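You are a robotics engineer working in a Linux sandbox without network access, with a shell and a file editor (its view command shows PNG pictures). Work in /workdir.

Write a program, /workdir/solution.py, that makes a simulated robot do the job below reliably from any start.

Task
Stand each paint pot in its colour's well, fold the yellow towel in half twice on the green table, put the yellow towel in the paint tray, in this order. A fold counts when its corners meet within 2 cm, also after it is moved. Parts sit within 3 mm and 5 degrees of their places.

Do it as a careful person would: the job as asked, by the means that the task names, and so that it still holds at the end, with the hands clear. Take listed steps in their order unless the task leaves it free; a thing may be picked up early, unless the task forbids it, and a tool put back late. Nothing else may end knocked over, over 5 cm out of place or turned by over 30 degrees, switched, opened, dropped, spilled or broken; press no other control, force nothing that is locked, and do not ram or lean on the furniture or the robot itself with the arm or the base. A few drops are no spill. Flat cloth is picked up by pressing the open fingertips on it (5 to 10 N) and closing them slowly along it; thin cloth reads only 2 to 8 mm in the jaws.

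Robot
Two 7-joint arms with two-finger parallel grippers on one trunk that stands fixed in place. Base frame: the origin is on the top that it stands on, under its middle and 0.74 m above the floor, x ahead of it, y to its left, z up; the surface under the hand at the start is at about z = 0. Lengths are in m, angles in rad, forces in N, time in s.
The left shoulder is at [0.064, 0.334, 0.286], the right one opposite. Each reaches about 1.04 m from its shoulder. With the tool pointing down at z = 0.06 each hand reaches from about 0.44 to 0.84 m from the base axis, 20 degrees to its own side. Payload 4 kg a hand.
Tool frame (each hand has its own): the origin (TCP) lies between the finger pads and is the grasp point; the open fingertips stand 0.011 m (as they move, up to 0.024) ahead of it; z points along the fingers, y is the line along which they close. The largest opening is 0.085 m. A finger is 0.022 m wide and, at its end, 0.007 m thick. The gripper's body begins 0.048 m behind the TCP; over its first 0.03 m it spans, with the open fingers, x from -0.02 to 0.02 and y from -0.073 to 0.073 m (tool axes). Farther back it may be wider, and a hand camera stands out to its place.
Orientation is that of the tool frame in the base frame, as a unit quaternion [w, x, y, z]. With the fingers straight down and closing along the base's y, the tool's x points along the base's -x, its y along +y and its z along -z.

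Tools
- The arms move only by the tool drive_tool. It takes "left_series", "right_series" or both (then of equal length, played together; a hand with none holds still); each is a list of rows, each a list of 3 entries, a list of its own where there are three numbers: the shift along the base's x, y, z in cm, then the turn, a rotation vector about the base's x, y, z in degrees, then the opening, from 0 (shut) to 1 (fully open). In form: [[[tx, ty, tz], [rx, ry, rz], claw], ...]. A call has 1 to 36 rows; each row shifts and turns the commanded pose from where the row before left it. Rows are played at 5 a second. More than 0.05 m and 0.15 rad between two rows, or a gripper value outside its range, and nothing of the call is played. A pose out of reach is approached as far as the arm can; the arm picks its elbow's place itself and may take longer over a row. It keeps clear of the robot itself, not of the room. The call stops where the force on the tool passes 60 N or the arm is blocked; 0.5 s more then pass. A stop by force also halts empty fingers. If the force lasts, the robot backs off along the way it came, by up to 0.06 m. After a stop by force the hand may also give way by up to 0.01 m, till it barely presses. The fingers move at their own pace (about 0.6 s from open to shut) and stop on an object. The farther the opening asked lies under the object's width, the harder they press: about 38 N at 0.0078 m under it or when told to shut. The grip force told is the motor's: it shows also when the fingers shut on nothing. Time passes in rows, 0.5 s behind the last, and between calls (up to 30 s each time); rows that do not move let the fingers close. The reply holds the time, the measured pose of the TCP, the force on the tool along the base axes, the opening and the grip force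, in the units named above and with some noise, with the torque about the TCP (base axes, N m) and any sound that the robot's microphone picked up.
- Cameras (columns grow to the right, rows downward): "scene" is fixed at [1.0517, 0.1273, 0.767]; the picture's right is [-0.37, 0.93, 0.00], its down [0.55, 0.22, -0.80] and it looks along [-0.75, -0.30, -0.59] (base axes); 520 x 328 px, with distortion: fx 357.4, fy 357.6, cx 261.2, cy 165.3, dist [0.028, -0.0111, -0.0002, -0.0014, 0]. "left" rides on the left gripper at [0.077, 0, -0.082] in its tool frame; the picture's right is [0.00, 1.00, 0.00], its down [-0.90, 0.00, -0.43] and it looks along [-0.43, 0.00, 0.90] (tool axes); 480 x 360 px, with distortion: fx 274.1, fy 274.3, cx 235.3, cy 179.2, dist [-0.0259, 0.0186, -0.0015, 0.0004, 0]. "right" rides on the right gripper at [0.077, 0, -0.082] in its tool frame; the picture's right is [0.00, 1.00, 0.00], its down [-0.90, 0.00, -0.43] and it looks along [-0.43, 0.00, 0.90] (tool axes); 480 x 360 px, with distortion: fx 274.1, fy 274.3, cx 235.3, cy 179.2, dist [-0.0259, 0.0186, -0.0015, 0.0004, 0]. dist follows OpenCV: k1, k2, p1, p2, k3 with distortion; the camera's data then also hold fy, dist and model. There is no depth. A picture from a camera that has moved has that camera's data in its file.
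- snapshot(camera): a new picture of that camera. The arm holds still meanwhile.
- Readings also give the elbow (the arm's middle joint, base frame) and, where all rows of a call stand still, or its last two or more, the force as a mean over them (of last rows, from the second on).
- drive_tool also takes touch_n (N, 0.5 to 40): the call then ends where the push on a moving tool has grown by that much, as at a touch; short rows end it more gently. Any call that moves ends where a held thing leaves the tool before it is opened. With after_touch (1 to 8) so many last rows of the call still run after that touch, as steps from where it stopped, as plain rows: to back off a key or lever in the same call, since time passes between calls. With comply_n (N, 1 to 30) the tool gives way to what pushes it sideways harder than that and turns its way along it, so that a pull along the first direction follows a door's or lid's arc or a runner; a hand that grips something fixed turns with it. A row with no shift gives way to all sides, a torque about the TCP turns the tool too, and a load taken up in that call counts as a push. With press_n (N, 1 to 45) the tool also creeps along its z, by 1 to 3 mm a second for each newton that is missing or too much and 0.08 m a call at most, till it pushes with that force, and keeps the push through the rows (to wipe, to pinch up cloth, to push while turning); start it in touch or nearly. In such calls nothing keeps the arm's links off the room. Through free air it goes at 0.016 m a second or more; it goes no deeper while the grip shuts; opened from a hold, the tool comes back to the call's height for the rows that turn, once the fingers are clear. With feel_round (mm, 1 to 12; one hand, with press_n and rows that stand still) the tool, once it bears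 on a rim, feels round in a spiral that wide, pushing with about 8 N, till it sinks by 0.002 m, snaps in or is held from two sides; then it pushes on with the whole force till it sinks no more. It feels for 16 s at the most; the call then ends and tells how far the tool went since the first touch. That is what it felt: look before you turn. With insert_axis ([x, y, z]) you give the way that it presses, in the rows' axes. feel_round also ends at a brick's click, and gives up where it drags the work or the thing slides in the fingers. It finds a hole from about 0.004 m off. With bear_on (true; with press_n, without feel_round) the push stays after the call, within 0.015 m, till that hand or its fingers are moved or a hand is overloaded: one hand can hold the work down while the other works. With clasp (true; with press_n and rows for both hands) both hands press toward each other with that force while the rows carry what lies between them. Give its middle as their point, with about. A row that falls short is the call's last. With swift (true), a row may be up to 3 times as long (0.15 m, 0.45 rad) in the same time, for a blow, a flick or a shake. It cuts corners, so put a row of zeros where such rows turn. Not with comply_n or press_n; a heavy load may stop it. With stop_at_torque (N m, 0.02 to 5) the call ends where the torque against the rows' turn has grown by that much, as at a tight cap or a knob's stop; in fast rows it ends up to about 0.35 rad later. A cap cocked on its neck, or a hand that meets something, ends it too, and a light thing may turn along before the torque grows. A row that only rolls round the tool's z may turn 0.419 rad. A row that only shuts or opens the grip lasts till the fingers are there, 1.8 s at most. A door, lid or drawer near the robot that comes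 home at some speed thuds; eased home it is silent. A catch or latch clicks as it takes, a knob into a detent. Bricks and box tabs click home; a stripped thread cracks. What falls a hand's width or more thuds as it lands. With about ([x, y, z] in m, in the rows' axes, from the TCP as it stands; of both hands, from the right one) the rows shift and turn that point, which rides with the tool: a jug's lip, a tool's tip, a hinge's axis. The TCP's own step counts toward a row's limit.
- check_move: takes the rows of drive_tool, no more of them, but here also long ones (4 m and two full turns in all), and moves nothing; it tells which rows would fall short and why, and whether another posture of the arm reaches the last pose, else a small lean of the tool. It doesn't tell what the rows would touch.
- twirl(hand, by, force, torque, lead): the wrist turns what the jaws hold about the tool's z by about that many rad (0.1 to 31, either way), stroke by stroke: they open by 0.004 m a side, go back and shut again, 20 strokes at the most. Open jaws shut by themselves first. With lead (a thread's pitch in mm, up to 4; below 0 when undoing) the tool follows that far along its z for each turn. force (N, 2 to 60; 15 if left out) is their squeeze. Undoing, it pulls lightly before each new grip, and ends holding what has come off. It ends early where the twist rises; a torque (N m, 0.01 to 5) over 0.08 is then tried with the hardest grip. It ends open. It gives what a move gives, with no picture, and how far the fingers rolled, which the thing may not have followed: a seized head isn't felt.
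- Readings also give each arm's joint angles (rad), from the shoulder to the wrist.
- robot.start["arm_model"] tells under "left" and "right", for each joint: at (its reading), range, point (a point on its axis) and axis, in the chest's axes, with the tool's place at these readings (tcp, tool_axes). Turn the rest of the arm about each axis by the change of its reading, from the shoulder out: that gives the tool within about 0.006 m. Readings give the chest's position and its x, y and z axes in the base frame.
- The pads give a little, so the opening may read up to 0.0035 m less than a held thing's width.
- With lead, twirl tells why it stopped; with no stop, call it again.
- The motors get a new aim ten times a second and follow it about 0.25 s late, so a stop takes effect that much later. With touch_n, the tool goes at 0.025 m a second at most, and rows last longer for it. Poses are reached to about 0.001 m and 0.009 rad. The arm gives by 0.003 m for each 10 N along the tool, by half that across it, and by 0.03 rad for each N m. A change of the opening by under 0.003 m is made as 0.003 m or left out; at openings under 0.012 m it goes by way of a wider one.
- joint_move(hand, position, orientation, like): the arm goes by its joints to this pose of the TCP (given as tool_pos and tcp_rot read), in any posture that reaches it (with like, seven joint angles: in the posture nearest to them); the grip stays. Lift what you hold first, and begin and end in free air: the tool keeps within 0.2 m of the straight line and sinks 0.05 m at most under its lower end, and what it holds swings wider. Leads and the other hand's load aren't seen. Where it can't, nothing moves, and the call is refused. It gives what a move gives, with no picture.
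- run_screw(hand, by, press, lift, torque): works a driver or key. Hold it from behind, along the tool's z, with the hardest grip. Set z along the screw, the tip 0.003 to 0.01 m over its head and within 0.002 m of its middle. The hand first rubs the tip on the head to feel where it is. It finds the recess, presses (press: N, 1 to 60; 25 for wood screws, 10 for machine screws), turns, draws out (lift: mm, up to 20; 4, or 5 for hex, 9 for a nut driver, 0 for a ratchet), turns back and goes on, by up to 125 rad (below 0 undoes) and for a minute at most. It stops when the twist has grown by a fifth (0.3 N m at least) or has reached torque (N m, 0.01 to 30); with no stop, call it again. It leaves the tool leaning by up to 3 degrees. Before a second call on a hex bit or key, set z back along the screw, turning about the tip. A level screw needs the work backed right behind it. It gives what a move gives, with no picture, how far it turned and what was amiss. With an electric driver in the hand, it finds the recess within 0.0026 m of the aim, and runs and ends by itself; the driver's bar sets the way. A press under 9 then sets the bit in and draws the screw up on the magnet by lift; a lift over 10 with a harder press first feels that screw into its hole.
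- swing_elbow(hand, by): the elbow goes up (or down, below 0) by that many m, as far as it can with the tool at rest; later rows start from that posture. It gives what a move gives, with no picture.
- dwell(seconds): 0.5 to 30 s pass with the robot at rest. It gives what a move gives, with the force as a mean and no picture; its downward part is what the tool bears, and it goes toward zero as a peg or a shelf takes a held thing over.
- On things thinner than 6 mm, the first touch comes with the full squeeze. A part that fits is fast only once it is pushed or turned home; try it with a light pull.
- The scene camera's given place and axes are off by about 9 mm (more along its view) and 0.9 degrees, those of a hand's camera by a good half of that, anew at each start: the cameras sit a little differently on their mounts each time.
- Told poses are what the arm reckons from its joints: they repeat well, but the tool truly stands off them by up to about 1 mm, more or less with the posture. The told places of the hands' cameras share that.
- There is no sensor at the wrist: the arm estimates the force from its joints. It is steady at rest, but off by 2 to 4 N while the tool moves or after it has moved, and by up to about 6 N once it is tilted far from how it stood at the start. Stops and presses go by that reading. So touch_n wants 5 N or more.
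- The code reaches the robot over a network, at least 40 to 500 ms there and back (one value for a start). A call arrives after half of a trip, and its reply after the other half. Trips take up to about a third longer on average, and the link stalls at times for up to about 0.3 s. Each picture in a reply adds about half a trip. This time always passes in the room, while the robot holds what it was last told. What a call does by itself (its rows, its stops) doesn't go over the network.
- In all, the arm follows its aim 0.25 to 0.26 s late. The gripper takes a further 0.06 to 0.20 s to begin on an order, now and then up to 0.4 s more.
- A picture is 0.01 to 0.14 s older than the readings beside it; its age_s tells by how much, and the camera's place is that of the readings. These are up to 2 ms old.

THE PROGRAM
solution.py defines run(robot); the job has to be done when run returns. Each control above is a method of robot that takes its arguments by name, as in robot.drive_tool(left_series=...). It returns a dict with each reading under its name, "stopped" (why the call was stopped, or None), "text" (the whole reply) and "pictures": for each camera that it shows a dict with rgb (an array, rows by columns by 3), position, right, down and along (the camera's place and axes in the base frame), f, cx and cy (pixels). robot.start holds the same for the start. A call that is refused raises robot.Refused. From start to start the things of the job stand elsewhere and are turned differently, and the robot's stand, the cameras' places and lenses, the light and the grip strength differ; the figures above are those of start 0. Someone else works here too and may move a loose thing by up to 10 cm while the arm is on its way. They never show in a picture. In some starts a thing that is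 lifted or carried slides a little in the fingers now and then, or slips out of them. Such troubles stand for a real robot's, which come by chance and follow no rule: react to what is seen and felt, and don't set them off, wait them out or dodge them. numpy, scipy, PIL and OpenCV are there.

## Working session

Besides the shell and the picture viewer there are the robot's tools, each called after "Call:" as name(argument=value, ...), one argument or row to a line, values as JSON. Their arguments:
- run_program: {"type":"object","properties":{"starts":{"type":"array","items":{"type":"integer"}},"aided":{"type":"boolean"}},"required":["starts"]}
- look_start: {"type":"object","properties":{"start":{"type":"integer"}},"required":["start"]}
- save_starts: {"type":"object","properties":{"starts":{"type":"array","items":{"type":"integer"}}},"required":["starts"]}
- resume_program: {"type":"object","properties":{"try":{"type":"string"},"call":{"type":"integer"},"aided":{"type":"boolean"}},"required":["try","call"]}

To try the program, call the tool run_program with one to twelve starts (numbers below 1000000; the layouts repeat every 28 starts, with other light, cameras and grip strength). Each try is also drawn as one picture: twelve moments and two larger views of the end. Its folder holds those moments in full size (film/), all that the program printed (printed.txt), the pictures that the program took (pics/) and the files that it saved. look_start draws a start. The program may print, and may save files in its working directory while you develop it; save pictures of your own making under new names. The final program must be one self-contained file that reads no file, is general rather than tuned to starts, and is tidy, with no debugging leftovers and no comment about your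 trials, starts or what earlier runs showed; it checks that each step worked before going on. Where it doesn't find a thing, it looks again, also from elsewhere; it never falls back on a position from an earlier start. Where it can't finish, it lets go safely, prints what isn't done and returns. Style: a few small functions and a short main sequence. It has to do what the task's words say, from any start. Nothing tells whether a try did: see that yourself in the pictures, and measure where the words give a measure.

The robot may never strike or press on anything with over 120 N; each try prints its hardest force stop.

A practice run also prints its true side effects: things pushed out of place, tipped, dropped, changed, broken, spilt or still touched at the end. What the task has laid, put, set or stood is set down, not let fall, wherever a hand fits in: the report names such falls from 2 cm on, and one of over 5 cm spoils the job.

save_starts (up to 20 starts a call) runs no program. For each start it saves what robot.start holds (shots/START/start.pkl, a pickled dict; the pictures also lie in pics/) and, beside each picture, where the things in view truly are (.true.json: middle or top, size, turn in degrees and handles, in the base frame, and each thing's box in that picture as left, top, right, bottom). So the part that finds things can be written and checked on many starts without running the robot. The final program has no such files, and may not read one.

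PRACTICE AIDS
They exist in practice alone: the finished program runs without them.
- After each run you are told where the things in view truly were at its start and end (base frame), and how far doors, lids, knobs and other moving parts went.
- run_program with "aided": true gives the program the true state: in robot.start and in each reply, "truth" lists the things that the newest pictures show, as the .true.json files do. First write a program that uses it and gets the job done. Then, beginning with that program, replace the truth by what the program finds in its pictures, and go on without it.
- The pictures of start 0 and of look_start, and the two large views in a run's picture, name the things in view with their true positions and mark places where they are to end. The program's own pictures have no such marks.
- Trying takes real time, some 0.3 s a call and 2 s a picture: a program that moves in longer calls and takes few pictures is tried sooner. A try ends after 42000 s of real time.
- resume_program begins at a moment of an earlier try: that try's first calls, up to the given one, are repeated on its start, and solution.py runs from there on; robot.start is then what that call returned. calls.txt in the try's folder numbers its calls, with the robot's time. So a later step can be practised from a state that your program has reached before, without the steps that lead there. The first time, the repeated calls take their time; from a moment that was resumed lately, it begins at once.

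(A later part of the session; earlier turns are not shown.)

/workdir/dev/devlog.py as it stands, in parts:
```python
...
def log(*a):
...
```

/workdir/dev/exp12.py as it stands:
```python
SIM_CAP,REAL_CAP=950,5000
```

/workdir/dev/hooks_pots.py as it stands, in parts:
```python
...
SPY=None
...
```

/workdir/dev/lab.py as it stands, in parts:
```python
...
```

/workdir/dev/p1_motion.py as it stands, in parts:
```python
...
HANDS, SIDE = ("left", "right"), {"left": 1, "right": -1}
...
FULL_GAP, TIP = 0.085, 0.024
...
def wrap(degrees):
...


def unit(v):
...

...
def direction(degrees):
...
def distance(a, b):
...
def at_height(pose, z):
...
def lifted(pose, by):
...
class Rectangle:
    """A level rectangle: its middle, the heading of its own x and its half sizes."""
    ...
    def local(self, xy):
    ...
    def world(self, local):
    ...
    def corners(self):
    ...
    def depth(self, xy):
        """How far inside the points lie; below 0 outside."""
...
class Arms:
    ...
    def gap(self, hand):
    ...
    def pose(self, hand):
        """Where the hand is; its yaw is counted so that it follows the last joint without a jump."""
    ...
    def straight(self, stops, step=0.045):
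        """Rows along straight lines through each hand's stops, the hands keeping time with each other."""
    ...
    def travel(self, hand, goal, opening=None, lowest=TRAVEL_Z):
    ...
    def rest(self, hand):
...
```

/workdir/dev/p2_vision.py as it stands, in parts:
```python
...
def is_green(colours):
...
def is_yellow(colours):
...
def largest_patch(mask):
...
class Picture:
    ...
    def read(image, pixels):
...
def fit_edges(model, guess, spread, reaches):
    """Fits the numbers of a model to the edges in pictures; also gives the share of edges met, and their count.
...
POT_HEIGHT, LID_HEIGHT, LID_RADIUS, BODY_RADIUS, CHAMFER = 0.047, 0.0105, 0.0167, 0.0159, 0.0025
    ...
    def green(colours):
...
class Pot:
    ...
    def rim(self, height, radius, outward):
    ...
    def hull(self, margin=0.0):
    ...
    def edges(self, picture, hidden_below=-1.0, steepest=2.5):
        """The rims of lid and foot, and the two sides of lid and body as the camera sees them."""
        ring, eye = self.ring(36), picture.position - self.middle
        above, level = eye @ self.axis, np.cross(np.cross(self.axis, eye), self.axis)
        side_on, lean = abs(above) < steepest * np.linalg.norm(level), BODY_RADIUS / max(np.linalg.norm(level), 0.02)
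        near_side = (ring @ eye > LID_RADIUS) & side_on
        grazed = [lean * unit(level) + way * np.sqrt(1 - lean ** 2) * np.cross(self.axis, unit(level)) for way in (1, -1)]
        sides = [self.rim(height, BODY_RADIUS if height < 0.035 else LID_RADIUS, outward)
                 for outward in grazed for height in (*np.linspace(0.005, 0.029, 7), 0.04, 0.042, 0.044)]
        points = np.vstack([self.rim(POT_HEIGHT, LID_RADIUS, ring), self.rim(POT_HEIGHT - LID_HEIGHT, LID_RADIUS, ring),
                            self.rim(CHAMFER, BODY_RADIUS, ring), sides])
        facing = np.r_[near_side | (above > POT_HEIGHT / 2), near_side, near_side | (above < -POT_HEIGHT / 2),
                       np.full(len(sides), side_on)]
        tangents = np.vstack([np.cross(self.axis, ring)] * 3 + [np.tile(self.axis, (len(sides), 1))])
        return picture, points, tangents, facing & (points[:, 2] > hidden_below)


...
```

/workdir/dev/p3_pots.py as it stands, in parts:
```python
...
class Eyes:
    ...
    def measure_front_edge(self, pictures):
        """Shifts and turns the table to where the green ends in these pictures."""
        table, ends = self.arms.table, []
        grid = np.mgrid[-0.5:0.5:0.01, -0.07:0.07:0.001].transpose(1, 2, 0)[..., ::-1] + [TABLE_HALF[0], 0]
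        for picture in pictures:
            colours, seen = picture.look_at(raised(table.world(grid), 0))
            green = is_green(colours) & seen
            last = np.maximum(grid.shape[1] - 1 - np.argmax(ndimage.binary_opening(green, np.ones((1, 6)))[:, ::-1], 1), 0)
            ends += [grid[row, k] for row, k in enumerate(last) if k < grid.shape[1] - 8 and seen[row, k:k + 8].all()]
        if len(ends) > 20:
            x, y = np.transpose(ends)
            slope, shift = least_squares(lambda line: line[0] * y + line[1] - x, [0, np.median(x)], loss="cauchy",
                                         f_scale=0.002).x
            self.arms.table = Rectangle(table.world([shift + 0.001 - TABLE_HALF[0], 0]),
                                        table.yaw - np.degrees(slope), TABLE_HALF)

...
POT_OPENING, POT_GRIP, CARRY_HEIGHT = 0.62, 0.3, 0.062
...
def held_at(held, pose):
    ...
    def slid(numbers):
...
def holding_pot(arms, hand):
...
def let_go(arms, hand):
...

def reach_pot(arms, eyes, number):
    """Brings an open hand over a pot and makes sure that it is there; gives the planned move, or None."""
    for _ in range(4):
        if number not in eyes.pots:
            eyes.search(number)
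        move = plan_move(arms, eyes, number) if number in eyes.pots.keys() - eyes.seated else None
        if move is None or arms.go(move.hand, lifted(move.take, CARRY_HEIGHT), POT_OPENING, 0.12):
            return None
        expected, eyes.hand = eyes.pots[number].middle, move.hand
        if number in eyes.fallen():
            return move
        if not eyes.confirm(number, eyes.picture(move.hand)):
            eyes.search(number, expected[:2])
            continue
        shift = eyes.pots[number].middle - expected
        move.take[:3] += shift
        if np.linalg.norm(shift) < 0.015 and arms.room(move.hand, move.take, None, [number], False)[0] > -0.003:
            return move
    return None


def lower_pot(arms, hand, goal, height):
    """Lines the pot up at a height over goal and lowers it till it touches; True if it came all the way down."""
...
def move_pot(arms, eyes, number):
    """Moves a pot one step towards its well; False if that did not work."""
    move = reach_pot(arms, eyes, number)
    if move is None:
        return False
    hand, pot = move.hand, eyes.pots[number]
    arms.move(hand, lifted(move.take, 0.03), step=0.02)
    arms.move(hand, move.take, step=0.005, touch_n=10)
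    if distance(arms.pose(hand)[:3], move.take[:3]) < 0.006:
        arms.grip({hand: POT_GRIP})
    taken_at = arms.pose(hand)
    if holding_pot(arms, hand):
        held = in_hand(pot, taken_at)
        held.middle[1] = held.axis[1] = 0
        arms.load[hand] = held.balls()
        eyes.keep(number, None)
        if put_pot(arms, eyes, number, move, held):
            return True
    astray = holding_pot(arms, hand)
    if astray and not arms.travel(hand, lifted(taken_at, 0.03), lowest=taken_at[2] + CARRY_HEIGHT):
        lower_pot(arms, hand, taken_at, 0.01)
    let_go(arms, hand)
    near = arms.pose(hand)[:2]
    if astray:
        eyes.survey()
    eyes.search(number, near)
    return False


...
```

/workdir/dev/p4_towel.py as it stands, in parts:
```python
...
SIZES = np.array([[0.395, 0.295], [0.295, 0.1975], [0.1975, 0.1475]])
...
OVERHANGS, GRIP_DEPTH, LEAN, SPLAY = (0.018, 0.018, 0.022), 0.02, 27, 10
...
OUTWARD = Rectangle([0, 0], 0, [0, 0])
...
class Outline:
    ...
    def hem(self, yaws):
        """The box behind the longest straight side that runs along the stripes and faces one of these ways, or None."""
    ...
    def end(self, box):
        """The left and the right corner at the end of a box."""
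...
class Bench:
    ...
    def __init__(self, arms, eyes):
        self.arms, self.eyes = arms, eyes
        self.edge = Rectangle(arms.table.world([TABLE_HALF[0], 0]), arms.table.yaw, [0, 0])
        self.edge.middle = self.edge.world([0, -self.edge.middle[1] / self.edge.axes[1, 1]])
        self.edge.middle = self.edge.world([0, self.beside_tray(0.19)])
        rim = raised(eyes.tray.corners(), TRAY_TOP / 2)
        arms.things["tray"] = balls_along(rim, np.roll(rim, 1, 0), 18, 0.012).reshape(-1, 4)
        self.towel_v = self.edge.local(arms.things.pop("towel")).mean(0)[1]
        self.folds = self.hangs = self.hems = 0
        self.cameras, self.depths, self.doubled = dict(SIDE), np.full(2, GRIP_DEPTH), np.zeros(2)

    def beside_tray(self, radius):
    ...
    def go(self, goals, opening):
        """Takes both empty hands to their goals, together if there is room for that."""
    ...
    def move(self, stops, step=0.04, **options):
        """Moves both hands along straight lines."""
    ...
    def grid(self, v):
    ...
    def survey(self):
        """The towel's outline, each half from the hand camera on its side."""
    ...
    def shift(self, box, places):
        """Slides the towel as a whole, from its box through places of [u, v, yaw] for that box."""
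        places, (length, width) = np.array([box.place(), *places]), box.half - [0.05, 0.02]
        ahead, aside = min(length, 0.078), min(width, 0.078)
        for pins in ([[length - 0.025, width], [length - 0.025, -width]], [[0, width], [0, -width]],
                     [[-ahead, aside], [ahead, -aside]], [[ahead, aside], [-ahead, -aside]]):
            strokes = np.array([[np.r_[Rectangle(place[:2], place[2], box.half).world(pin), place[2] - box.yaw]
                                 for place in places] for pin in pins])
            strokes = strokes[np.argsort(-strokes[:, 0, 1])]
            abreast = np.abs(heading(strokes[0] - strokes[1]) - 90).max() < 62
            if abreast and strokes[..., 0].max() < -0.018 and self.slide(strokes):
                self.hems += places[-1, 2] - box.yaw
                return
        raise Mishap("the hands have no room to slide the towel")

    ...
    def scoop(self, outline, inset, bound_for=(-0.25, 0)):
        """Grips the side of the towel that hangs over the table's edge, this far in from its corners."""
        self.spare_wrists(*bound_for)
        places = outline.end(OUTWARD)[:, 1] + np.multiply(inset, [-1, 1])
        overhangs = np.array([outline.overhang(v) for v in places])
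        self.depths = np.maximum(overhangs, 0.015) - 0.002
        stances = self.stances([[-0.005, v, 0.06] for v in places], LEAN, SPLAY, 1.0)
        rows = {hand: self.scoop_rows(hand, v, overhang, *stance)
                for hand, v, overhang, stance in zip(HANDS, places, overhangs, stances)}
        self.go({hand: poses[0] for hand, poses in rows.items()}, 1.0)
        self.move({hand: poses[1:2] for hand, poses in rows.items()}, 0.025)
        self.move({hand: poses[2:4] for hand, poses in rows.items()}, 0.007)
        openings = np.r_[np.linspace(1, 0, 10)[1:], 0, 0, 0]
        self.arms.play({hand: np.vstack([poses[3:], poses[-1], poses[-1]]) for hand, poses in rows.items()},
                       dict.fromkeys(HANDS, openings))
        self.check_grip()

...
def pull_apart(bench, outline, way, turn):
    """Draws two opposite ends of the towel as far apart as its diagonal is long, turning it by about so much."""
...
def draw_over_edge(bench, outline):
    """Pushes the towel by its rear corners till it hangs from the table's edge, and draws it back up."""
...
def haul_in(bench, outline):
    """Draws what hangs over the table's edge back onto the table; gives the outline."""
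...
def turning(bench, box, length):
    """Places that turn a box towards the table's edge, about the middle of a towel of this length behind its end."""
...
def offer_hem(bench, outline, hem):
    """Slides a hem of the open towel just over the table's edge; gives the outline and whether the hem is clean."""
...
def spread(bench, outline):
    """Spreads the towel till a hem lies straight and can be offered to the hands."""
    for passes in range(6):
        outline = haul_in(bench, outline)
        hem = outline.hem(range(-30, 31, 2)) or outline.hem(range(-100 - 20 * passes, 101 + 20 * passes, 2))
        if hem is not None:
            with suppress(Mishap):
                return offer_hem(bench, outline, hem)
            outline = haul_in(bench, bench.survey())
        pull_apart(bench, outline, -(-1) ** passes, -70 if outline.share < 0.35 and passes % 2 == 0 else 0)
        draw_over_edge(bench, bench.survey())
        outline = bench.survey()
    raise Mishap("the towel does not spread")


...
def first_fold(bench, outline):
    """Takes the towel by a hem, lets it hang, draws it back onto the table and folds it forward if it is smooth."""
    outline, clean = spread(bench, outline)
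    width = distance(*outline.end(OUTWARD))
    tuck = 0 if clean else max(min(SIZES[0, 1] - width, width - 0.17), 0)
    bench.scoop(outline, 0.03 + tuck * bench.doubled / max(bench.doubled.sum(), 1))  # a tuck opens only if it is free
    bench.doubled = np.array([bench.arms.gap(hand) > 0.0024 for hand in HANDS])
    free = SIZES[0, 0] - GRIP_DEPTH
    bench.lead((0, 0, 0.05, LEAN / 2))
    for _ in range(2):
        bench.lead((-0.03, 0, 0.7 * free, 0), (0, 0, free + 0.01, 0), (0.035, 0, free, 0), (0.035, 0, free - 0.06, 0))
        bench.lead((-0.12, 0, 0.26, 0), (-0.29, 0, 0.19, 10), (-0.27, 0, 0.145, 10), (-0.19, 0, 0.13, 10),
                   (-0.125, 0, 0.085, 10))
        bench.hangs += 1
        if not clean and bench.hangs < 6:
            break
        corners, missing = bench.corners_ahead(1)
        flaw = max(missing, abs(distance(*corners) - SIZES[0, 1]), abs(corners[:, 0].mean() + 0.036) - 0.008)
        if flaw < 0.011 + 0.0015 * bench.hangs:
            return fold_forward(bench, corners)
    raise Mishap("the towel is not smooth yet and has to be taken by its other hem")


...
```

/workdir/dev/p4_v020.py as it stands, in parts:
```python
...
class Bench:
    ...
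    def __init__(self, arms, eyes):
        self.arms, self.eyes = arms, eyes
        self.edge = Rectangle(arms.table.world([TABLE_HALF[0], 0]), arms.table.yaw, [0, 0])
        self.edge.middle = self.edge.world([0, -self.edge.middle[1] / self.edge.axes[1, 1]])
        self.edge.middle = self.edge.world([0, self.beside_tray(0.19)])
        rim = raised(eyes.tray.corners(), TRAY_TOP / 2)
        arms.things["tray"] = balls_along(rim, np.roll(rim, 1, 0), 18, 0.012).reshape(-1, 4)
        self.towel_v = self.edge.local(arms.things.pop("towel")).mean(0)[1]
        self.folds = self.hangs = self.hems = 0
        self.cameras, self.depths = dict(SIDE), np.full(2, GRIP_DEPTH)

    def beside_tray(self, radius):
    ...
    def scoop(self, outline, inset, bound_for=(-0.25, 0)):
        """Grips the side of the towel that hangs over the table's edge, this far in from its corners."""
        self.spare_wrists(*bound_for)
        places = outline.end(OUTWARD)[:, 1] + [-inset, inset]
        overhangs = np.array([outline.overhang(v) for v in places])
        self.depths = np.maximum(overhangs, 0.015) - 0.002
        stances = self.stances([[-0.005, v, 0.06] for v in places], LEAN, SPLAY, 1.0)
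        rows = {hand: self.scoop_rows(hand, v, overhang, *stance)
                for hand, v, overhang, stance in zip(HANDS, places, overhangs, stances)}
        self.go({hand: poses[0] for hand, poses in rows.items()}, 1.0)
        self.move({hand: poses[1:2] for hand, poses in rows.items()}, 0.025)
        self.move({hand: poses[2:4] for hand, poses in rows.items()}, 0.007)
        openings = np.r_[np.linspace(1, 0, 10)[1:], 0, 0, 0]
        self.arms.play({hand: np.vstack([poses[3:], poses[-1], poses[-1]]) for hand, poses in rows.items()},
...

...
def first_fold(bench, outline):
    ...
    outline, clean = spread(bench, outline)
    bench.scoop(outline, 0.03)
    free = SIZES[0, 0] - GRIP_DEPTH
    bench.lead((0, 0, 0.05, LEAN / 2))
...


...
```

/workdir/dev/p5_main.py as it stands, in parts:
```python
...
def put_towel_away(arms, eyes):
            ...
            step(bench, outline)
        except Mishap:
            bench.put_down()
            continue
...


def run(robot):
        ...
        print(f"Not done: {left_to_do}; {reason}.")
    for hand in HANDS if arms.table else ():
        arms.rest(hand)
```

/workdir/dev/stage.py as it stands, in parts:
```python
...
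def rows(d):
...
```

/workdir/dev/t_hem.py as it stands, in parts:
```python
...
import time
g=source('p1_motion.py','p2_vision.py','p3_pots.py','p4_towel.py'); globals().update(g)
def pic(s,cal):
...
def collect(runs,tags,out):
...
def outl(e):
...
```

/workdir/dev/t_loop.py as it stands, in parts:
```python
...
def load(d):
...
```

```bash
cd /workdir; cat > dev/t_width.py <<'E'
from t_hem import *
import os
if not os.path.exists('/tmp/outl2.pkl'): collect(['019','020','026'],('haul_in','scoop','draw_over_edge'),'/tmp/outl2.pkl')
D=pickle.load(open('/tmp/outl2.pkl','rb')); rows=[]
for e in D:
    o,M=outl(e)
    over=o.points[o.points[:,0]>-0.004,1]
    if len(over) and np.ptp(over)>=0.14 or o.share<0.4: continue
    h=o.hem(range(-30,31,2))
    if h is None: continue
    c=e['c']; k=(1,2) if c[1:3,0].mean()>c[[0,3],0].mean() else (0,3)
    rows.append((round(1000*distance(*o.end(h))),round(1000*distance(c[k[0]],c[k[1]])),e['name'],round(o.share,2)))
rows.sort(); print(len(rows)); print([r for r in rows if r[0]<285]); print([r for r in rows if r[0]>=285 and r[1]<280])
E
python3 dev/t_width.py
```

```text
188
81
[(202, 138, '020:93:207', np.float64(0.65)), (207, 140, '020:93:226', np.float64(0.62)), (229, 177, '020:120:325', np.float64(0.58)), (230, 215, '020:120:269', np.float64(0.5)), (231, 215, '020:120:212', np.float64(0.77)), (232, 216, '020:120:186', np.float64(0.72)), (234, 218, '026:120:010', np.float64(0.67)), (253, 224, '020:120:297', np.float64(0.47)), (254, 224, '026:120:038', np.float64(0.47)), (255, 225, '020:120:240', np.float64(0.49)), (257, 223, '019:93:246', np.float64(0.69)), (257, 226, '026:120:095', np.float64(0.5)), (258, 224, '020:93:250', np.float64(0.73)), (260, 266, '026:120:067', np.float64(0.64))]
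[]
```

```bash
cd /workdir; python3 dev/tl.py 020 93:0:580 | cut -c1-150;  python3 dev/tl.py 019 93:0:570 | cut -c1-150; python3 dev/shots.py a93 020:93:207,208,226,227,250,251
```

```text
== 93
 381 -306,-121,1 -248,18,1 -346,121,1 -373,-25,1 | 151 149 117 141 | sh 0.21 sz 151 247 ov -221 -245 []
pull_apart 394 -316,-275,1 -128,-38,2 -58,118,1 -368,8,1 | 302 330 288 171 | sh 0.53 sz 393 289 ov -29 -29 [(-171,287,T)]
draw_over_ 410 -293,-211,1 10,-23,-38 -4,108,-62 -320,78,1 | 358 324 290 134 | sh 0.70 sz 329 301 ov 7 13 [(3,218,F),(-174,289,T)]
haul_in 421 -340,-224,1 -27,-24,1 -8,116,1 -390,61,1 | 371 386 289 141 | sh 0.79 sz 388 304 ov -1 7 [(-171,291,T)]
haul_in 431 -343,-224,1 -100,-27,1 -72,108,1 -390,61,1 | 312 321 289 138 | sh 0.65 sz 324 303 ov -69 -69 [(-171,291,T)]
offer_hem 441 -332,-181,1 -18,-37,1 9,97,-13 -311,107,1 | 345 320 289 138 | sh 0.70 sz 342 299 ov 7 11 [(174,287,T)]
haul_in 453 -353,-194,1 -96,-33,1 -62,103,1 -351,94,1 | 303 289 288 140 | sh 0.62 sz 300 300 ov -61 -73 [(-180,288,T)]
haul_in 454 -353,-194,1 -96,-33,1 -62,103,1 -351,94,1 | 303 289 288 140 | sh 0.62 sz 296 300 ov -61 -73 [(-3,202,F),(-180,288,T)]
pull_apart 466 -393,-148,1 -19,-193,1 21,-71,-36 -277,119,1 | 377 355 292 134 | sh 0.75 sz 383 298 ov 19 -15 [(156,266,T)]
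draw_over_ 480 -353,-214,1 18,-158,-9 15,64,-22 -364,81,1 | 375 380 295 222 | sh 0.85 sz 381 301 ov 13 21 [(0,262,F),(-180,294,T)]
haul_in 491 -345,-213,2 -53,-91,1 -52,133,1 -391,77,1 | 316 343 293 224 | sh 0.73 sz 362 299 ov -49 -53 [(0,260,F),(-171,291,T)]
offer_hem 502 -337,-204,2 16,-94,-7 10,130,-5 -382,89,1 | 370 394 296 224 | sh 0.85 sz 394 301 ov 11 17 [(3,260,F),(-171,295,T)]
   SCOOPED [-1,-1] [0.013 0.015] [([0.005,0.098,0.007],0.0021),([0.005,-0.101,0.007],0.0024)]
scooped 515 -337,-201,2 9,-92,15 11,125,18 -378,92,1 | 363 391 296 217
hang 521 61,-147,-65 36,-91,325 35,126,328 37,125,-70 | 395 398 273 217
   PUT DOWN <run_path>.Mishap: the towel is not smooth yet and has to be taken by its other hem
   RELEASE 0 [([-0.25,0.1,0.025],0.0021),([-0.25,-0.1,0.025],0.0024)]
release 538 -64,-182,1 -247,-92,34 -252,127,37 -44,112,1 | 207 212 295 219
scoop 547 -64,-182,1 -291,-87,4 -272,131,1 -44,112,1 | 246 229 295 219 | sh 0.58 sz 250 301 ov -45 -59 [(-3,294,T),(174,253,F)]
offer_hem 558 13,-147,-2 -221,-64,4 -213,153,1 16,146,-6 | 249 229 293 217 | sh 0.57 sz 247 299 ov 15 15 [(0,294,T),(177,250,F)]
   SCOOPED [-1,-1] [0.013 0.013] [([0.004,0.116,0.007],0.0021),([0.005,-0.116,0.007],0.0018)]
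scooped 571 10,-146,17 -217,-60,4 -205,158,1 13,141,24 | 243 220 287 218
hang 577 35,-145,325 -6,-133,-69 8,161,-62 34,140,333 | 396 396 285 294
   AHEAD [[-0.047,0.165],[-0.037,-0.137]] 0.003 tips [[-0.125,0.115,0.085],[-0.124,-0.115,0.084]]
== 93
 490 -308,-122,1 -249,17,1 -346,120,1 -374,-26,1 | 151 149 117 141 | sh 0.21 sz 151 247 ov -223 -247 []
pull_apart 504 -317,-274,1 -129,-32,1 -59,118,1 -370,8,1 | 306 330 287 166 | sh 0.54 sz 393 291 ov -31 -31 [(-171,287,T)]
draw_over_ 521 -290,-212,1 -13,-115,-81 3,114,-66 -319,80,1 | 305 331 294 230 | sh 0.73 sz 328 303 ov 7 9 [(-174,293,T)]
haul_in 531 -322,-221,1 9,-88,-1 -5,134,1 -383,62,1 | 357 385 290 223 | sh 0.87 sz 386 304 ov -1 15 [(3,260,F),(-168,292,T)]
haul_in 540 -322,-221,1 -67,-80,1 -84,142,1 -383,62,1 | 291 310 290 223 | sh 0.69 sz 311 317 ov -79 -61 [(3,248,F),(-168,292,T)]
offer_hem 551 -293,-184,1 12,-89,-6 9,133,-3 -294,105,1 | 320 304 289 222 | sh 0.71 sz 316 309 ov 9 17 [(3,260,F),(-180,292,T)]
   SCOOPED [-1,-1] [0.013 0.013] [([0.005,0.103,0.007],0.0021),([0.005,-0.093,0.006],0.0024)]
scooped 564 -293,-184,1 9,-87,15 11,130,17 -294,105,1 | 318 306 289 217
hang 570 70,-138,-67 35,-93,324 36,125,327 50,117,-70 | 395 397 256 218
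   PUT DOWN <run_path>.Mishap: the towel is not smooth yet and has to be taken by its other hem
   RELEASE 0 [([-0.25,0.098,0.025],0.0021),([-0.25,-0.098,0.024],0.0024)]
```

View /workdir/viz/a93.png

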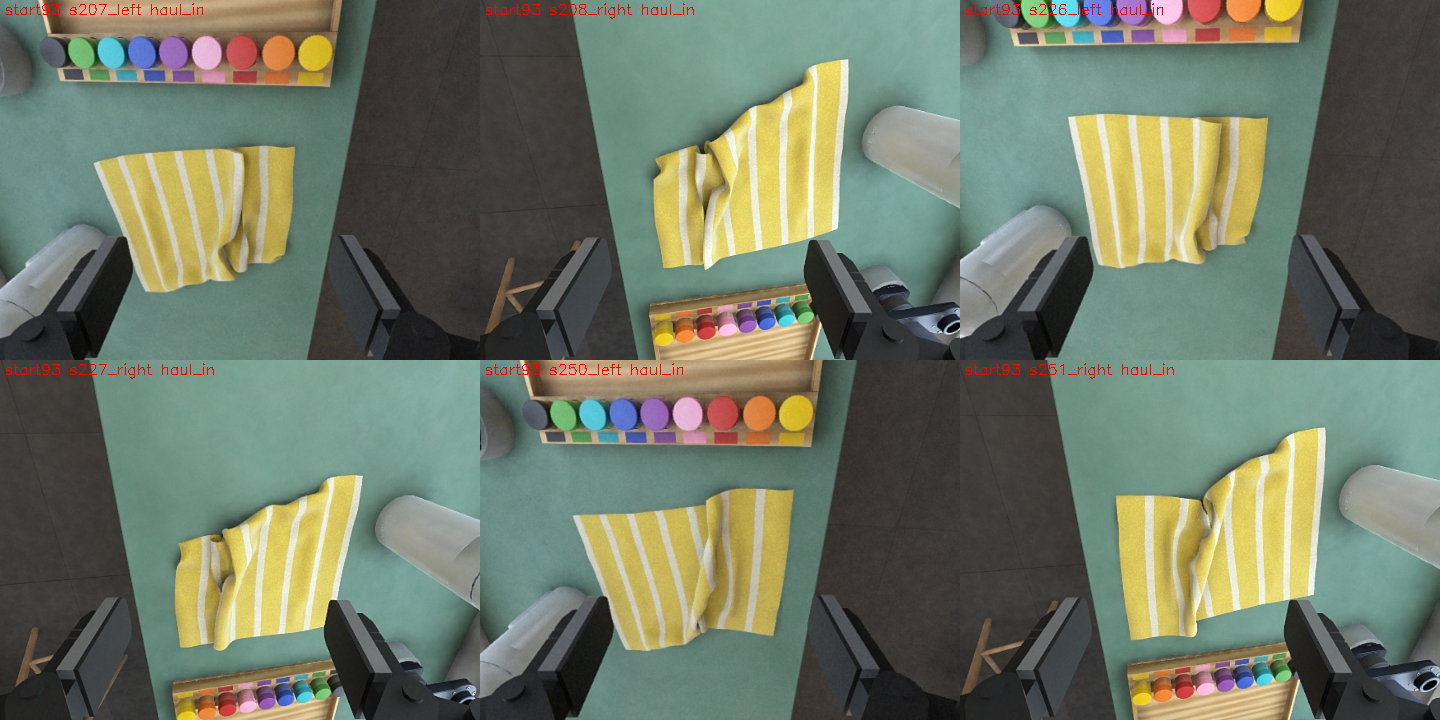

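```bash
cd /workdir; python3 - <<'E'
import glob,re
for d in sorted(glob.glob('runs/01[789]_start*')+glob.glob('runs/020_start*')):
    try: L=open(d+'/log.txt').read().splitlines()
    except: continue
    prev=None; turn=None
    for l in L:
        if l.startswith('>> second'): break
        m=re.match(r'T survey (\S*) t=(\d+) (\[\[.*\]\]) 01 32: (\d+) (\d+) 03 12: (\d+) (\d+)',l)
        if m:
            cur=(m.group(3).replace(' ','').replace('],[',' ')[2:-2],*m.groups()[3:])
            if turn: print(d[5:].replace('_start',':'),m.group(2),'turn',turn,'|',*prev[1:],'->',*cur)
            prev=cur; turn=None
        if l.startswith('SLIDE True'):
            s=eval(l[11:]); 
            if abs(s[0][1][2])>50: turn=round(s[0][1][2])
E
```

```text
017:31 804 turn -87 | 391 376 279 294 -> -353,-161,1 17,-139,-27 13,153,-17 -314,116,1 372 329 280 292
017:52 574 turn -80 | 391 347 203 294 -> -322,-177,1 18,-145,-7 12,149,-13 -276,20,4 342 316 203 294
017:56 434 turn 93 | 384 393 293 294 -> 24,133,-24 -357,142,1 -366,-152,1 16,-158,-8 382 382 292 294
017:65 639 turn -77 | 391 328 210 295 -> -356,-154,1 23,-139,-25 19,147,-24 -250,31,6 380 295 213 286
017:75 410 turn 90 | 387 389 293 296 -> 20,143,-27 -359,145,1 -363,-151,1 17,-149,-13 380 380 292 296
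017:90 662 turn 90 | 354 344 280 297 -> 18,145,-4 -298,139,10 -324,-155,1 9,-148,-3 317 333 294 296
017:92 584 turn 90 | 389 390 294 294 -> 22,144,-5 -368,141,1 -373,-153,1 11,-149,-7 390 384 293 294
017:98 415 turn 91 | 353 357 292 296 -> 23,134,0 -294,142,8 -318,-151,3 4,-158,1 317 322 293 294
017:99 635 turn 91 | 354 360 293 297 -> 26,139,-4 -292,142,9 -321,-151,1 10,-154,-1 318 331 293 295
018:30 516 turn 90 | 323 331 293 298 -> 22,142,-5 -294,145,1 -314,-151,1 9,-151,1 316 323 293 297
018:35 418 turn -88 | 388 361 265 296 -> -355,-160,1 17,-137,-26 11,157,-10 -295,100,1 374 312 268 295
018:35 1092 turn 103 | 355 244 264 296 -> 8,-215,1 -28,138,1 -324,95,1 -242,-120,1 355 230 268 299
018:38 384 turn 93 | 355 353 294 296 -> 22,137,-3 -304,143,9 -324,-152,1 6,-156,0 326 330 294 296
018:41 453 turn -101 | 383 395 275 291 -> -321,-185,1 26,-139,-10 13,155,-7 -343,107,1 350 359 293 294
018:45 539 turn -91 | 386 344 279 289 -> -343,-157,2 14,-134,-41 12,156,-15 -303,119,1 360 318 280 291
018:46 484 turn 90 | 352 361 292 297 -> 21,137,-4 -298,143,6 -326,-153,1 10,-154,-2 319 336 291 296
018:49 378 turn -83 | 391 318 251 293 -> -319,-177,1 19,-146,-3 20,145,-7 -290,68,1 339 319 247 291
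018:50 498 turn -67 | 395 306 233 297 -> -330,-169,1 28,-128,-20 21,150,-14 -262,68,1 361 296 246 278
018:50 952 turn 103 | 373 315 256 297 -> 30,-237,-12 -16,136,2 -312,98,1 -232,-200,1 376 309 265 298
018:50 970 turn 81 | 376 309 265 298 -> 27,121,-20 -360,153,2 -374,-144,1 -65,-123,1 388 310 261 297
019:72 490 turn -76 | 382 391 296 192 -> -33,87,1 -337,-134,1 -261,-313,1 -13,-207,1 376 270 295 194
```

```bash
cd /workdir/dev; python3 - <<'E'
def sub(f,a,b):
    s=open(f).read(); assert s.count(a)==1,(f,a,s.count(a)); open(f,'w').write(s.replace(a,b))
f='p4_towel.py'
sub(f,'''        self.cameras, self.depths, self.doubled = dict(SIDE), np.full(2, GRIP_DEPTH), np.zeros(2)
''','''        self.cameras, self.depths = dict(SIDE), np.full(2, GRIP_DEPTH)
''')
sub(f,"outline.end(OUTWARD)[:, 1] + np.multiply(inset, [-1, 1])","outline.end(OUTWARD)[:, 1] + [-inset, inset]")
sub(f,'''    width = distance(*outline.end(OUTWARD))
    tuck = 0 if clean else max(min(SIZES[0, 1] - width, width - 0.17), 0)
    bench.scoop(outline, 0.03 + tuck * bench.doubled / max(bench.doubled.sum(), 1))  # a tuck opens only if it is free
    bench.doubled = np.array([bench.arms.gap(hand) > 0.0024 for hand in HANDS])
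''','''    bench.scoop(outline, 0.03)
''')
sub(f,'''        if hem is not None:
            with suppress(Mishap):
                return offer_hem(bench, outline, hem)
            outline = haul_in(bench, bench.survey())
        pull_apart(bench, outline, -(-1) ** passes, -70 if outline.share < 0.35 and passes % 2 == 0 else 0)
        draw_over_edge(bench, bench.survey())
''','''        if hem is not None and distance(*outline.end(hem)) < (0.27 if bench.hangs else 0.25):
            box = outline.box(-90)  # a long side is turned in, and falls open only if it hangs lowest
            with suppress(Mishap):
                bench.shift(box, turning(bench, box, 2 * box.half[0]))
        else:
            if hem is not None:
                with suppress(Mishap):
                    return offer_hem(bench, outline, hem)
                outline = haul_in(bench, bench.survey())
            pull_apart(bench, outline, -(-1) ** passes, -70 if outline.share < 0.35 and passes % 2 == 0 else 0)
        draw_over_edge(bench, bench.survey())
''')
E
cat faket.py | head -70
```

```text
"""fake robot with a rigid rectangle for a towel"""
import sys; sys.path.insert(0,'/workdir/dev')
from fakep import *
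class FakeT(Fake):
    rect=None; folds=0; slides=0
    def truth(s):
        T=Fake.truth(s)
        if s.rect is not None: T=[t for t in T if 'towel' not in t['name']]+[dict(name='yellow towel',centre=[*s.rect.middle,0],own_corners=s.m.raised(s.rect.corners(),0).tolist(),top_z=0)]
        return T
    def draw_towel(s,poly):
        m=s.m
        if s.rect is None: return Fake.draw_towel(s,poly)
        r=s.rect; z=0.012 if s.tray.depth(r.middle)>0 else 0.002; poly(m.raised(r.corners(),z),(200,180,85))
        for x in np.arange(r.half[0],-r.half[0]+.011,-.05): poly(m.raised(r.world([[x,r.half[1]],[x,-r.half[1]],[x-.011,r.half[1]],[x-.011,-r.half[1]]]),z),(215,215,210))
def wire(f,m):
    B=m.Bench
    def after(name,fn,before=False):
        g=getattr(B,name)
        def h(b,*a,**k):
            if before: fn(None,b,*a)
            r=g(b,*a,**k)
            if not before: fn(r,b,*a)
            return r
        setattr(B,name,h)
    def slide(r,b,strokes):
        if not r: print('  slide refused',np.array(strokes)[:,[0,-1]].round(2).tolist()); return
        S=b.edge.world(np.array(strokes)[:,[0,-1],:2]); f.slides+=1
        if f.rect is None:
            if f.slides==1: f.heap=np.r_[S[:,1].mean(0),0]
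            else: y=f.rng.choice([-90,90,0,0]); f.rect=m.Rectangle(b.edge.world([-.165 if y else -.14,b.towel_v]),b.edge.yaw+y+f.rng.normal(0,3),m.SIZES[0]/2)
            return
        a,c=[m.Rectangle(S[:,k].mean(0),m.heading(S[0,k]-S[1,k]),[0,0]) for k in(0,1)]
        f.rect=m.Rectangle(c.world(a.local(f.rect.middle))+f.rng.normal(0,.003,2),f.rect.yaw+c.yaw-a.yaw+f.rng.normal(0,1),f.rect.half)
    def ahead(r,b,way,*x):
        f.rect=m.Rectangle(b.edge.world([-.135,0]),b.edge.yaw,[.0987,.1475]) if way>0 else m.Rectangle(b.edge.world([-.11,0]),b.edge.yaw+90,[.0987,.0737])
    def release(r,b,way):
        t=np.mean([b.arms.tips(h)[:2] for h in m.HANDS],0)
        if f.tray.depth(t)>0: f.rect=m.Rectangle(t-way*.078*b.edge.axes[0],b.edge.yaw,m.SIZES[2]/2)
    after('slide',slide); after('corners_ahead',ahead,True); after('release',release,True)
    st=B.stances
    def stances(b,tips,lean,splay=10,opening=0.0):
        r=st(b,tips,lean,splay,opening)
        if np.abs(r-[lean,splay]).max()>6 and os.environ.get('V') and sys._getframe(1).f_code.co_name!='<genexpr>': print('  stance',m.SPY.tag,np.round(np.mean(tips,0),3),(lean,splay),'->',r.tolist())
        return r
    B.stances=stances
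    pr=m.Arms.pair_room
    def pair_room(a,paths):
        r=pr(a,paths)
        if r<-.002 and os.environ.get('V'): print('  tight',m.SPY.tag,round(r,3),sys._getframe(1).f_code.co_name,[p[-1].round(2).tolist() for p in paths.values()] if sys._getframe(1).f_code.co_name=='move' else '')
        if r<-.005 and os.environ.get('V') and sys._getframe(1).f_code.co_name=='move':
            for h,P in paths.items():
                o=paths[m.other_hand(h)]; R=a.room(h,P,other=o); k=int(R.argmin()); B_=m.arm_balls(h,P[k],a.opening[h])
                print('      ',h,k,len(P),P[k].round(2).tolist(),'min %.3f'%R[k],'alone %.3f'%a.room(h,P[k],other=False)[0],'joint %.0f'%m.posture(h,P[k])[2],'trunk %.3f'%m.ball_gap(B_[:21],m.TRUNK),'things %.3f'%m.ball_gap(B_[:16],np.vstack(list(a.things.values()))))
        return r
    m.Arms.pair_room=pair_room
    if os.environ.get('NOPOTS'):
        def fill(arms,eyes):
            for k in range(9): f.pots[k]=eyes.well(k); eyes.seated.add(k); eyes.keep(k,eyes.well(k))
        m.fill_wells=fill
if __name__=='__main__':
    for n in sys.argv[1:]:
        d=f'/tmp/fake_start{n}'; os.system(f'rm -rf {d}; mkdir -p {d}'); os.chdir(d); t0=time.time()
        spec=importlib.util.spec_from_file_location('sol','/workdir/solution.py');mod=importlib.util.module_from_spec(spec);spec.loader.exec_module(mod)
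        f=FakeT(int(n)%28,mod); wire(f,mod); mod.run(f)
        print(n,'clock %.0f pics %d cpu %.0f'%(f.r['clock'],f.pics,time.time()-t0),'slides',f.slides,'mishaps',open('log.txt').read().count('PUT DOWN'),'off',[round(1000*float(np.linalg.norm(f.tray.local(f.pots[k].middle)-mod.WELLS[k])),1) for k in range(9)],flush=True)
```

```bash
cd /workdir/dev; python3 - <<'E'
s=open('faket.py').read()
s=s.replace("""            return
        a,c=[""","""            if f.slides>1 and os.environ.get('TUCK'): f.rect=m.Rectangle(b.edge.world([-.21,b.towel_v]),b.edge.yaw+3,[.17,.117])
            return
        if os.environ.get('TUCK') and m.SPY.tag=='draw_over_edge':
            print('  drawn at',m.wrap(f.rect.yaw-b.edge.yaw),np.array(strokes)[:,0].round(2).tolist()); f.rect=m.Rectangle(b.edge.world([-.165,b.towel_v]),f.rect.yaw,m.SIZES[0]/2); return
        a,c=[""")
open('faket.py','w').write(s)
E
cd ..; sh dev/build.sh devlog.py exp12.py hooks_pots.py hooks_towel.py; TUCK=1 NOPOTS=1 python3 dev/faket.py 1 6 8 11 2>&1 | cut -c1-200; awk 'length>120{print FILENAME":"FNR": "length}' dev/p[1-5]_motion.py dev/p2_vision.py dev/p3_pots.py dev/p4_towel.py dev/p5_main.py
```

```text
  drawn at 91.28126908135073 [[-0.31, 0.12, 0.0], [-0.3, -0.18, 0.0]]
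t=259 spread 247
1 clock 259 pics 49 cpu 34 slides 8 mishaps 0 off [0.1, 0.1, 0.1, 0.2, 0.2, 0.3, 0.3, 0.4, 0.4]
  drawn at 90.1456286273542 [[-0.31, 0.12, 0.0], [-0.31, -0.18, 0.0]]
t=265 spread 247
6 clock 265 pics 49 cpu 33 slides 8 mishaps 0 off [0.2, 0.3, 0.3, 0.3, 0.3, 0.3, 0.3, 0.4, 0.4]
  drawn at 88.29406567890976 [[-0.3, 0.16, 0.0], [-0.31, -0.15, 0.0]]
t=280 spread 247
8 clock 280 pics 51 cpu 47 slides 9 mishaps 0 off [0.3, 0.3, 0.2, 0.2, 0.2, 0.2, 0.2, 0.2, 0.2]
  slide refused [[[-0.14, 0.01, 0.0], [-0.28, 0.05, 86.91]], [[-0.28, -0.14, 0.0], [-0.14, -0.11, 86.91]]]
  drawn at 3.0 [[-0.35, 0.01, 0.0], [-0.34, -0.16, 0.0]]
t=236 spread 247
11 clock 236 pics 49 cpu 35 slides 7 mishaps 0 off [0.4, 0.3, 0.2, 0.2, 0.2, 0.3, 0.4, 0.5, 0.7]
dev/p2_vision.py:254: 122
dev/p3_pots.py:143: 123
dev/p3_pots.py:171: 123
dev/p3_pots.py:290: 121
dev/p3_pots.py:380: 121
dev/p4_towel.py:116: 121
dev/p4_towel.py:228: 123
dev/p4_towel.py:260: 122
```

```bash
cd /workdir/dev; python3 - <<'E'
def sub(f,a,b):
    s=open(f).read(); assert s.count(a)==1,(f,a,s.count(a)); open(f,'w').write(s.replace(a,b))
f='p4_towel.py'
sub(f,'''        ahead, aside = min(length, 0.078), min(width, 0.078)
        for pins in ([[length - 0.025, width], [length - 0.025, -width]], [[0, width], [0, -width]],
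                     [[-ahead, aside], [ahead, -aside]], [[ahead, aside], [-ahead, -aside]]):
''','''        corner = np.minimum([length, width], 0.078)
        diagonals = corner * [[[-1, 1], [1, -1]], [[1, 1], [-1, -1]]]
        outward = box.axes[:, 0] * np.minimum([length, width] - corner, 0.05)
        for pins in ([[length - 0.025, width], [length - 0.025, -width]], [[0, width], [0, -width]],
                     *diagonals, *diagonals + outward):
''')
E
cd ..; sh dev/build.sh devlog.py exp12.py hooks_pots.py hooks_towel.py; TUCK=1 NOPOTS=1 python3 dev/faket.py 11 13 2>&1 | cut -c1-200; for x in p2_vision.py:254 p3_pots.py:143 p3_pots.py:171 p3_pots.py:290 p3_pots.py:380 p4_towel.py:116 p4_towel.py:228 p4_towel.py:260; do sed -n "${x#*:}p" dev/${x%:*}; done
```

```text
  slide refused [[[-0.14, 0.01, 0.0], [-0.28, 0.05, 86.91]], [[-0.28, -0.14, 0.0], [-0.14, -0.11, 86.91]]]
  drawn at 90.3009243027825 [[-0.31, 0.12, 0.0], [-0.31, -0.18, 0.0]]
t=257 spread 247
11 clock 257 pics 49 cpu 38 slides 8 mishaps 0 off [0.4, 0.3, 0.2, 0.2, 0.2, 0.3, 0.4, 0.5, 0.7]
  slide refused [[[-0.14, 0.01, 0.0], [-0.28, 0.05, 87.01]], [[-0.28, -0.14, 0.0], [-0.14, -0.11, 87.01]]]
  drawn at 91.9508311370517 [[-0.31, 0.12, 0.0], [-0.3, -0.18, 0.0]]
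t=258 spread 247
13 clock 258 pics 49 cpu 35 slides 8 mishaps 0 off [0.3, 0.2, 0.2, 0.3, 0.3, 0.4, 0.5, 0.6, 0.7]
        grazed = [lean * unit(level) + way * np.sqrt(1 - lean ** 2) * np.cross(self.axis, unit(level)) for way in (1, -1)]
            last = np.maximum(grid.shape[1] - 1 - np.argmax(ndimage.binary_opening(green, np.ones((1, 6)))[:, ::-1], 1), 0)
        heap = largest_patch(ndimage.binary_closing(is_yellow(colours) & seen & (self.tray.depth(grid) < 0), iterations=4))
    lowest = pot.hull()[:, 2].min() + 0.004 + TIP * np.cos(np.radians(tilts)) + 0.011 * np.abs(np.sin(np.radians(tilts)))
        numbers, share, count = fit_edges(lambda values: [held_at(slid(values), pose).edges(picture, steepest=6)], guess,
        side, sides = np.sign(self.arms.table.local(self.eyes.tray.middle)[1]), self.edge.local(self.eyes.tray.corners())
        """The ways for a hand to lead its fingertips through rows of [u, v, turn], leaning off the other and the trunk."""
            rows = arms.straight({hand: [at_height(path[-1], arms.pose(hand)[2])] for hand, path in paths.items()}, 0.025)
```

```bash
cd /workdir/dev; python3 - <<'E'
def sub(f,a,b):
    s=open(f).read(); assert s.count(a)==1,(f,a,s.count(a)); open(f,'w').write(s.replace(a,b))
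sub('p2_vision.py','''        grazed = [lean * unit(level) + way * np.sqrt(1 - lean ** 2) * np.cross(self.axis, unit(level)) for way in (1, -1)]
''','''        sideways = np.sqrt(1 - lean ** 2) * np.cross(self.axis, unit(level))
''')
sub('p2_vision.py','''        sides = [self.rim(height, BODY_RADIUS if height < 0.035 else LID_RADIUS, outward)
                 for outward in grazed for height in''','''        sides = [self.rim(height, BODY_RADIUS if height < 0.035 else LID_RADIUS, lean * unit(level) + way * sideways)
                 for way in (1, -1) for height in''')
f='p3_pots.py'
sub(f,'''            green = is_green(colours) & seen
            last = np.maximum(grid.shape[1] - 1 - np.argmax(ndimage.binary_opening(green, np.ones((1, 6)))[:, ::-1], 1), 0)
''','''            green = ndimage.binary_opening(is_green(colours) & seen, np.ones((1, 6)))
            last = grid.shape[1] - 1 - np.argmax(green[:, ::-1], 1)
''')
sub(f,'''        heap = largest_patch(ndimage.binary_closing(is_yellow(colours) & seen & (self.tray.depth(grid) < 0), iterations=4))
''','''        yellow = is_yellow(colours) & seen & (self.tray.depth(grid) < 0)
        heap = largest_patch(ndimage.binary_closing(yellow, iterations=4))
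''')
sub(f,'''    lowest = pot.hull()[:, 2].min() + 0.004 + TIP * np.cos(np.radians(tilts)) + 0.011 * np.abs(np.sin(np.radians(tilts)))
''','''    lowest = pot.hull()[:, 2].min() + 0.004 + direction(np.abs(tilts)) @ [TIP, 0.011]
''')
sub(f,'''        numbers, share, count = fit_edges(lambda values: [held_at(slid(values), pose).edges(picture, steepest=6)], guess,
                                          np.array(spread), np.maximum(''','''        numbers, share, count = fit_edges(lambda values: [held_at(slid(values), pose).edges(picture, steepest=6)],
                                          guess, np.array(spread), np.maximum(''')
sub(f,'''def reach_pot(''','''def set_down(arms, hand):
    """Lowers a pot that the hand still holds till it touches something, and lets go."""
    if holding_pot(arms, hand):
        arms.move(hand, at_height(arms.pose(hand), 0.02), step=0.005, touch_n=10)
    let_go(arms, hand)


def reach_pot(''')
sub(f,'''    if astray and not arms.travel(hand, lifted(taken_at, 0.03), lowest=taken_at[2] + CARRY_HEIGHT):
        lower_pot(arms, hand, taken_at, 0.01)
    let_go(arms, hand)
''','''    if astray:
        arms.travel(hand, lifted(taken_at, 0.02), lowest=taken_at[2] + CARRY_HEIGHT)
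    set_down(arms, hand)
''')
f='p4_towel.py'
sub(f,'''        side, sides = np.sign(self.arms.table.local(self.eyes.tray.middle)[1]), self.edge.local(self.eyes.tray.corners())
        return side * min((side * sides[:, 1]).min() - radius, 0)
''','''        side = np.sign(self.arms.table.local(self.eyes.tray.middle)[1])
        return side * min((side * self.edge.local(self.eyes.tray.corners())[:, 1]).min() - radius, 0)
''')
sub(f,'''"""The ways for a hand to lead its fingertips through rows of [u, v, turn], leaning off the other and the trunk."""''','''"""The ways to lead the fingertips through rows of [u, v, turn], leaning off the other hand and the trunk."""''')
sub(f,'''            rows = arms.straight({hand: [at_height(path[-1], arms.pose(hand)[2])] for hand, path in paths.items()}, 0.025)
''','''            rows = arms.straight({hand: [at_height(paths[hand][-1], arms.pose(hand)[2])] for hand in HANDS}, 0.025)
''')
sub(f,'''        self.towel_v = self.edge.local(arms.things.pop("towel")).mean(0)[1]
''','''        heap = self.edge.local(arms.things.pop("towel"))
        self.towel_v = heap[:, 1].mean() if len(heap) else 0.0
''')
f='p5_main.py'
sub(f,'''        except Mishap:
''','''        except (Mishap, arms.robot.Refused):
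''')
sub(f,'''    for hand in HANDS if arms.table else ():
        arms.rest(hand)
''','''    for hand in list(arms.load):
        set_down(arms, hand)
    for hand in HANDS if arms.table else ():
        arms.rest(hand)
''')
E
awk 'length>120{print FILENAME":"FNR": "length}' p1_motion.py p2_vision.py p3_pots.py p4_towel.py p5_main.py; grep -n -A1 'held_at(slid(values)' p3_pots.py; cd ..; echo "SIM_CAP,REAL_CAP=1400,9000" > dev/exp12.py; sh dev/build.sh devlog.py exp12.py hooks_pots.py hooks_towel.py; (DROP=0.02 python3 dev/fakep.py 30 2>&1 | cut -c1-200 | tail -8) & (NOPOTS=1 python3 dev/faket.py 1 6 2>&1 | cut -c1-200); wait
```

```text
p3_pots.py:382: 121
381:        numbers, share, count = fit_edges(lambda values: [held_at(slid(values), pose).edges(picture, steepest=6)],
382-                                          guess, np.array(spread), np.maximum(np.array([play, 0.003, 0.001]) * scale, 2))
t=242 spread 247
1 clock 242 pics 49 cpu 36 slides 8 mishaps 0 off [0.1, 0.1, 0.1, 0.2, 0.2, 0.3, 0.3, 0.4, 0.4]
t=248 spread 247
6 clock 248 pics 49 cpu 36 slides 8 mishaps 0 off [0.2, 0.3, 0.3, 0.3, 0.3, 0.3, 0.3, 0.4, 0.4]
DROP 2 [ 0.3174 -0.0223  0.017 ] [ 0.4982 -0.8671  0.    ]
DROP 2 [ 0.3078 -0.0558  0.017 ] [-0.2888  0.9574  0.    ]
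DROP 3 [0.2468 0.4083 0.017 ] [0.5981 0.8014 0.    ]
DROP 6 [0.3422 0.3188 0.017 ] [ 0.8335 -0.5525  0.    ]
DROP 7 [0.3358 0.2914 0.017 ] [ 0.2441 -0.9697  0.    ]
DROP 7 [0.4045 0.3047 0.017 ] [ 0.7809 -0.6247  0.    ]
time up
30 clock 1464 pics 286 cpu 307 off [3.7, 4.4, 475.0, 1.4, 1.3, 1.7, 1.3, 104.4, 1.0]
```

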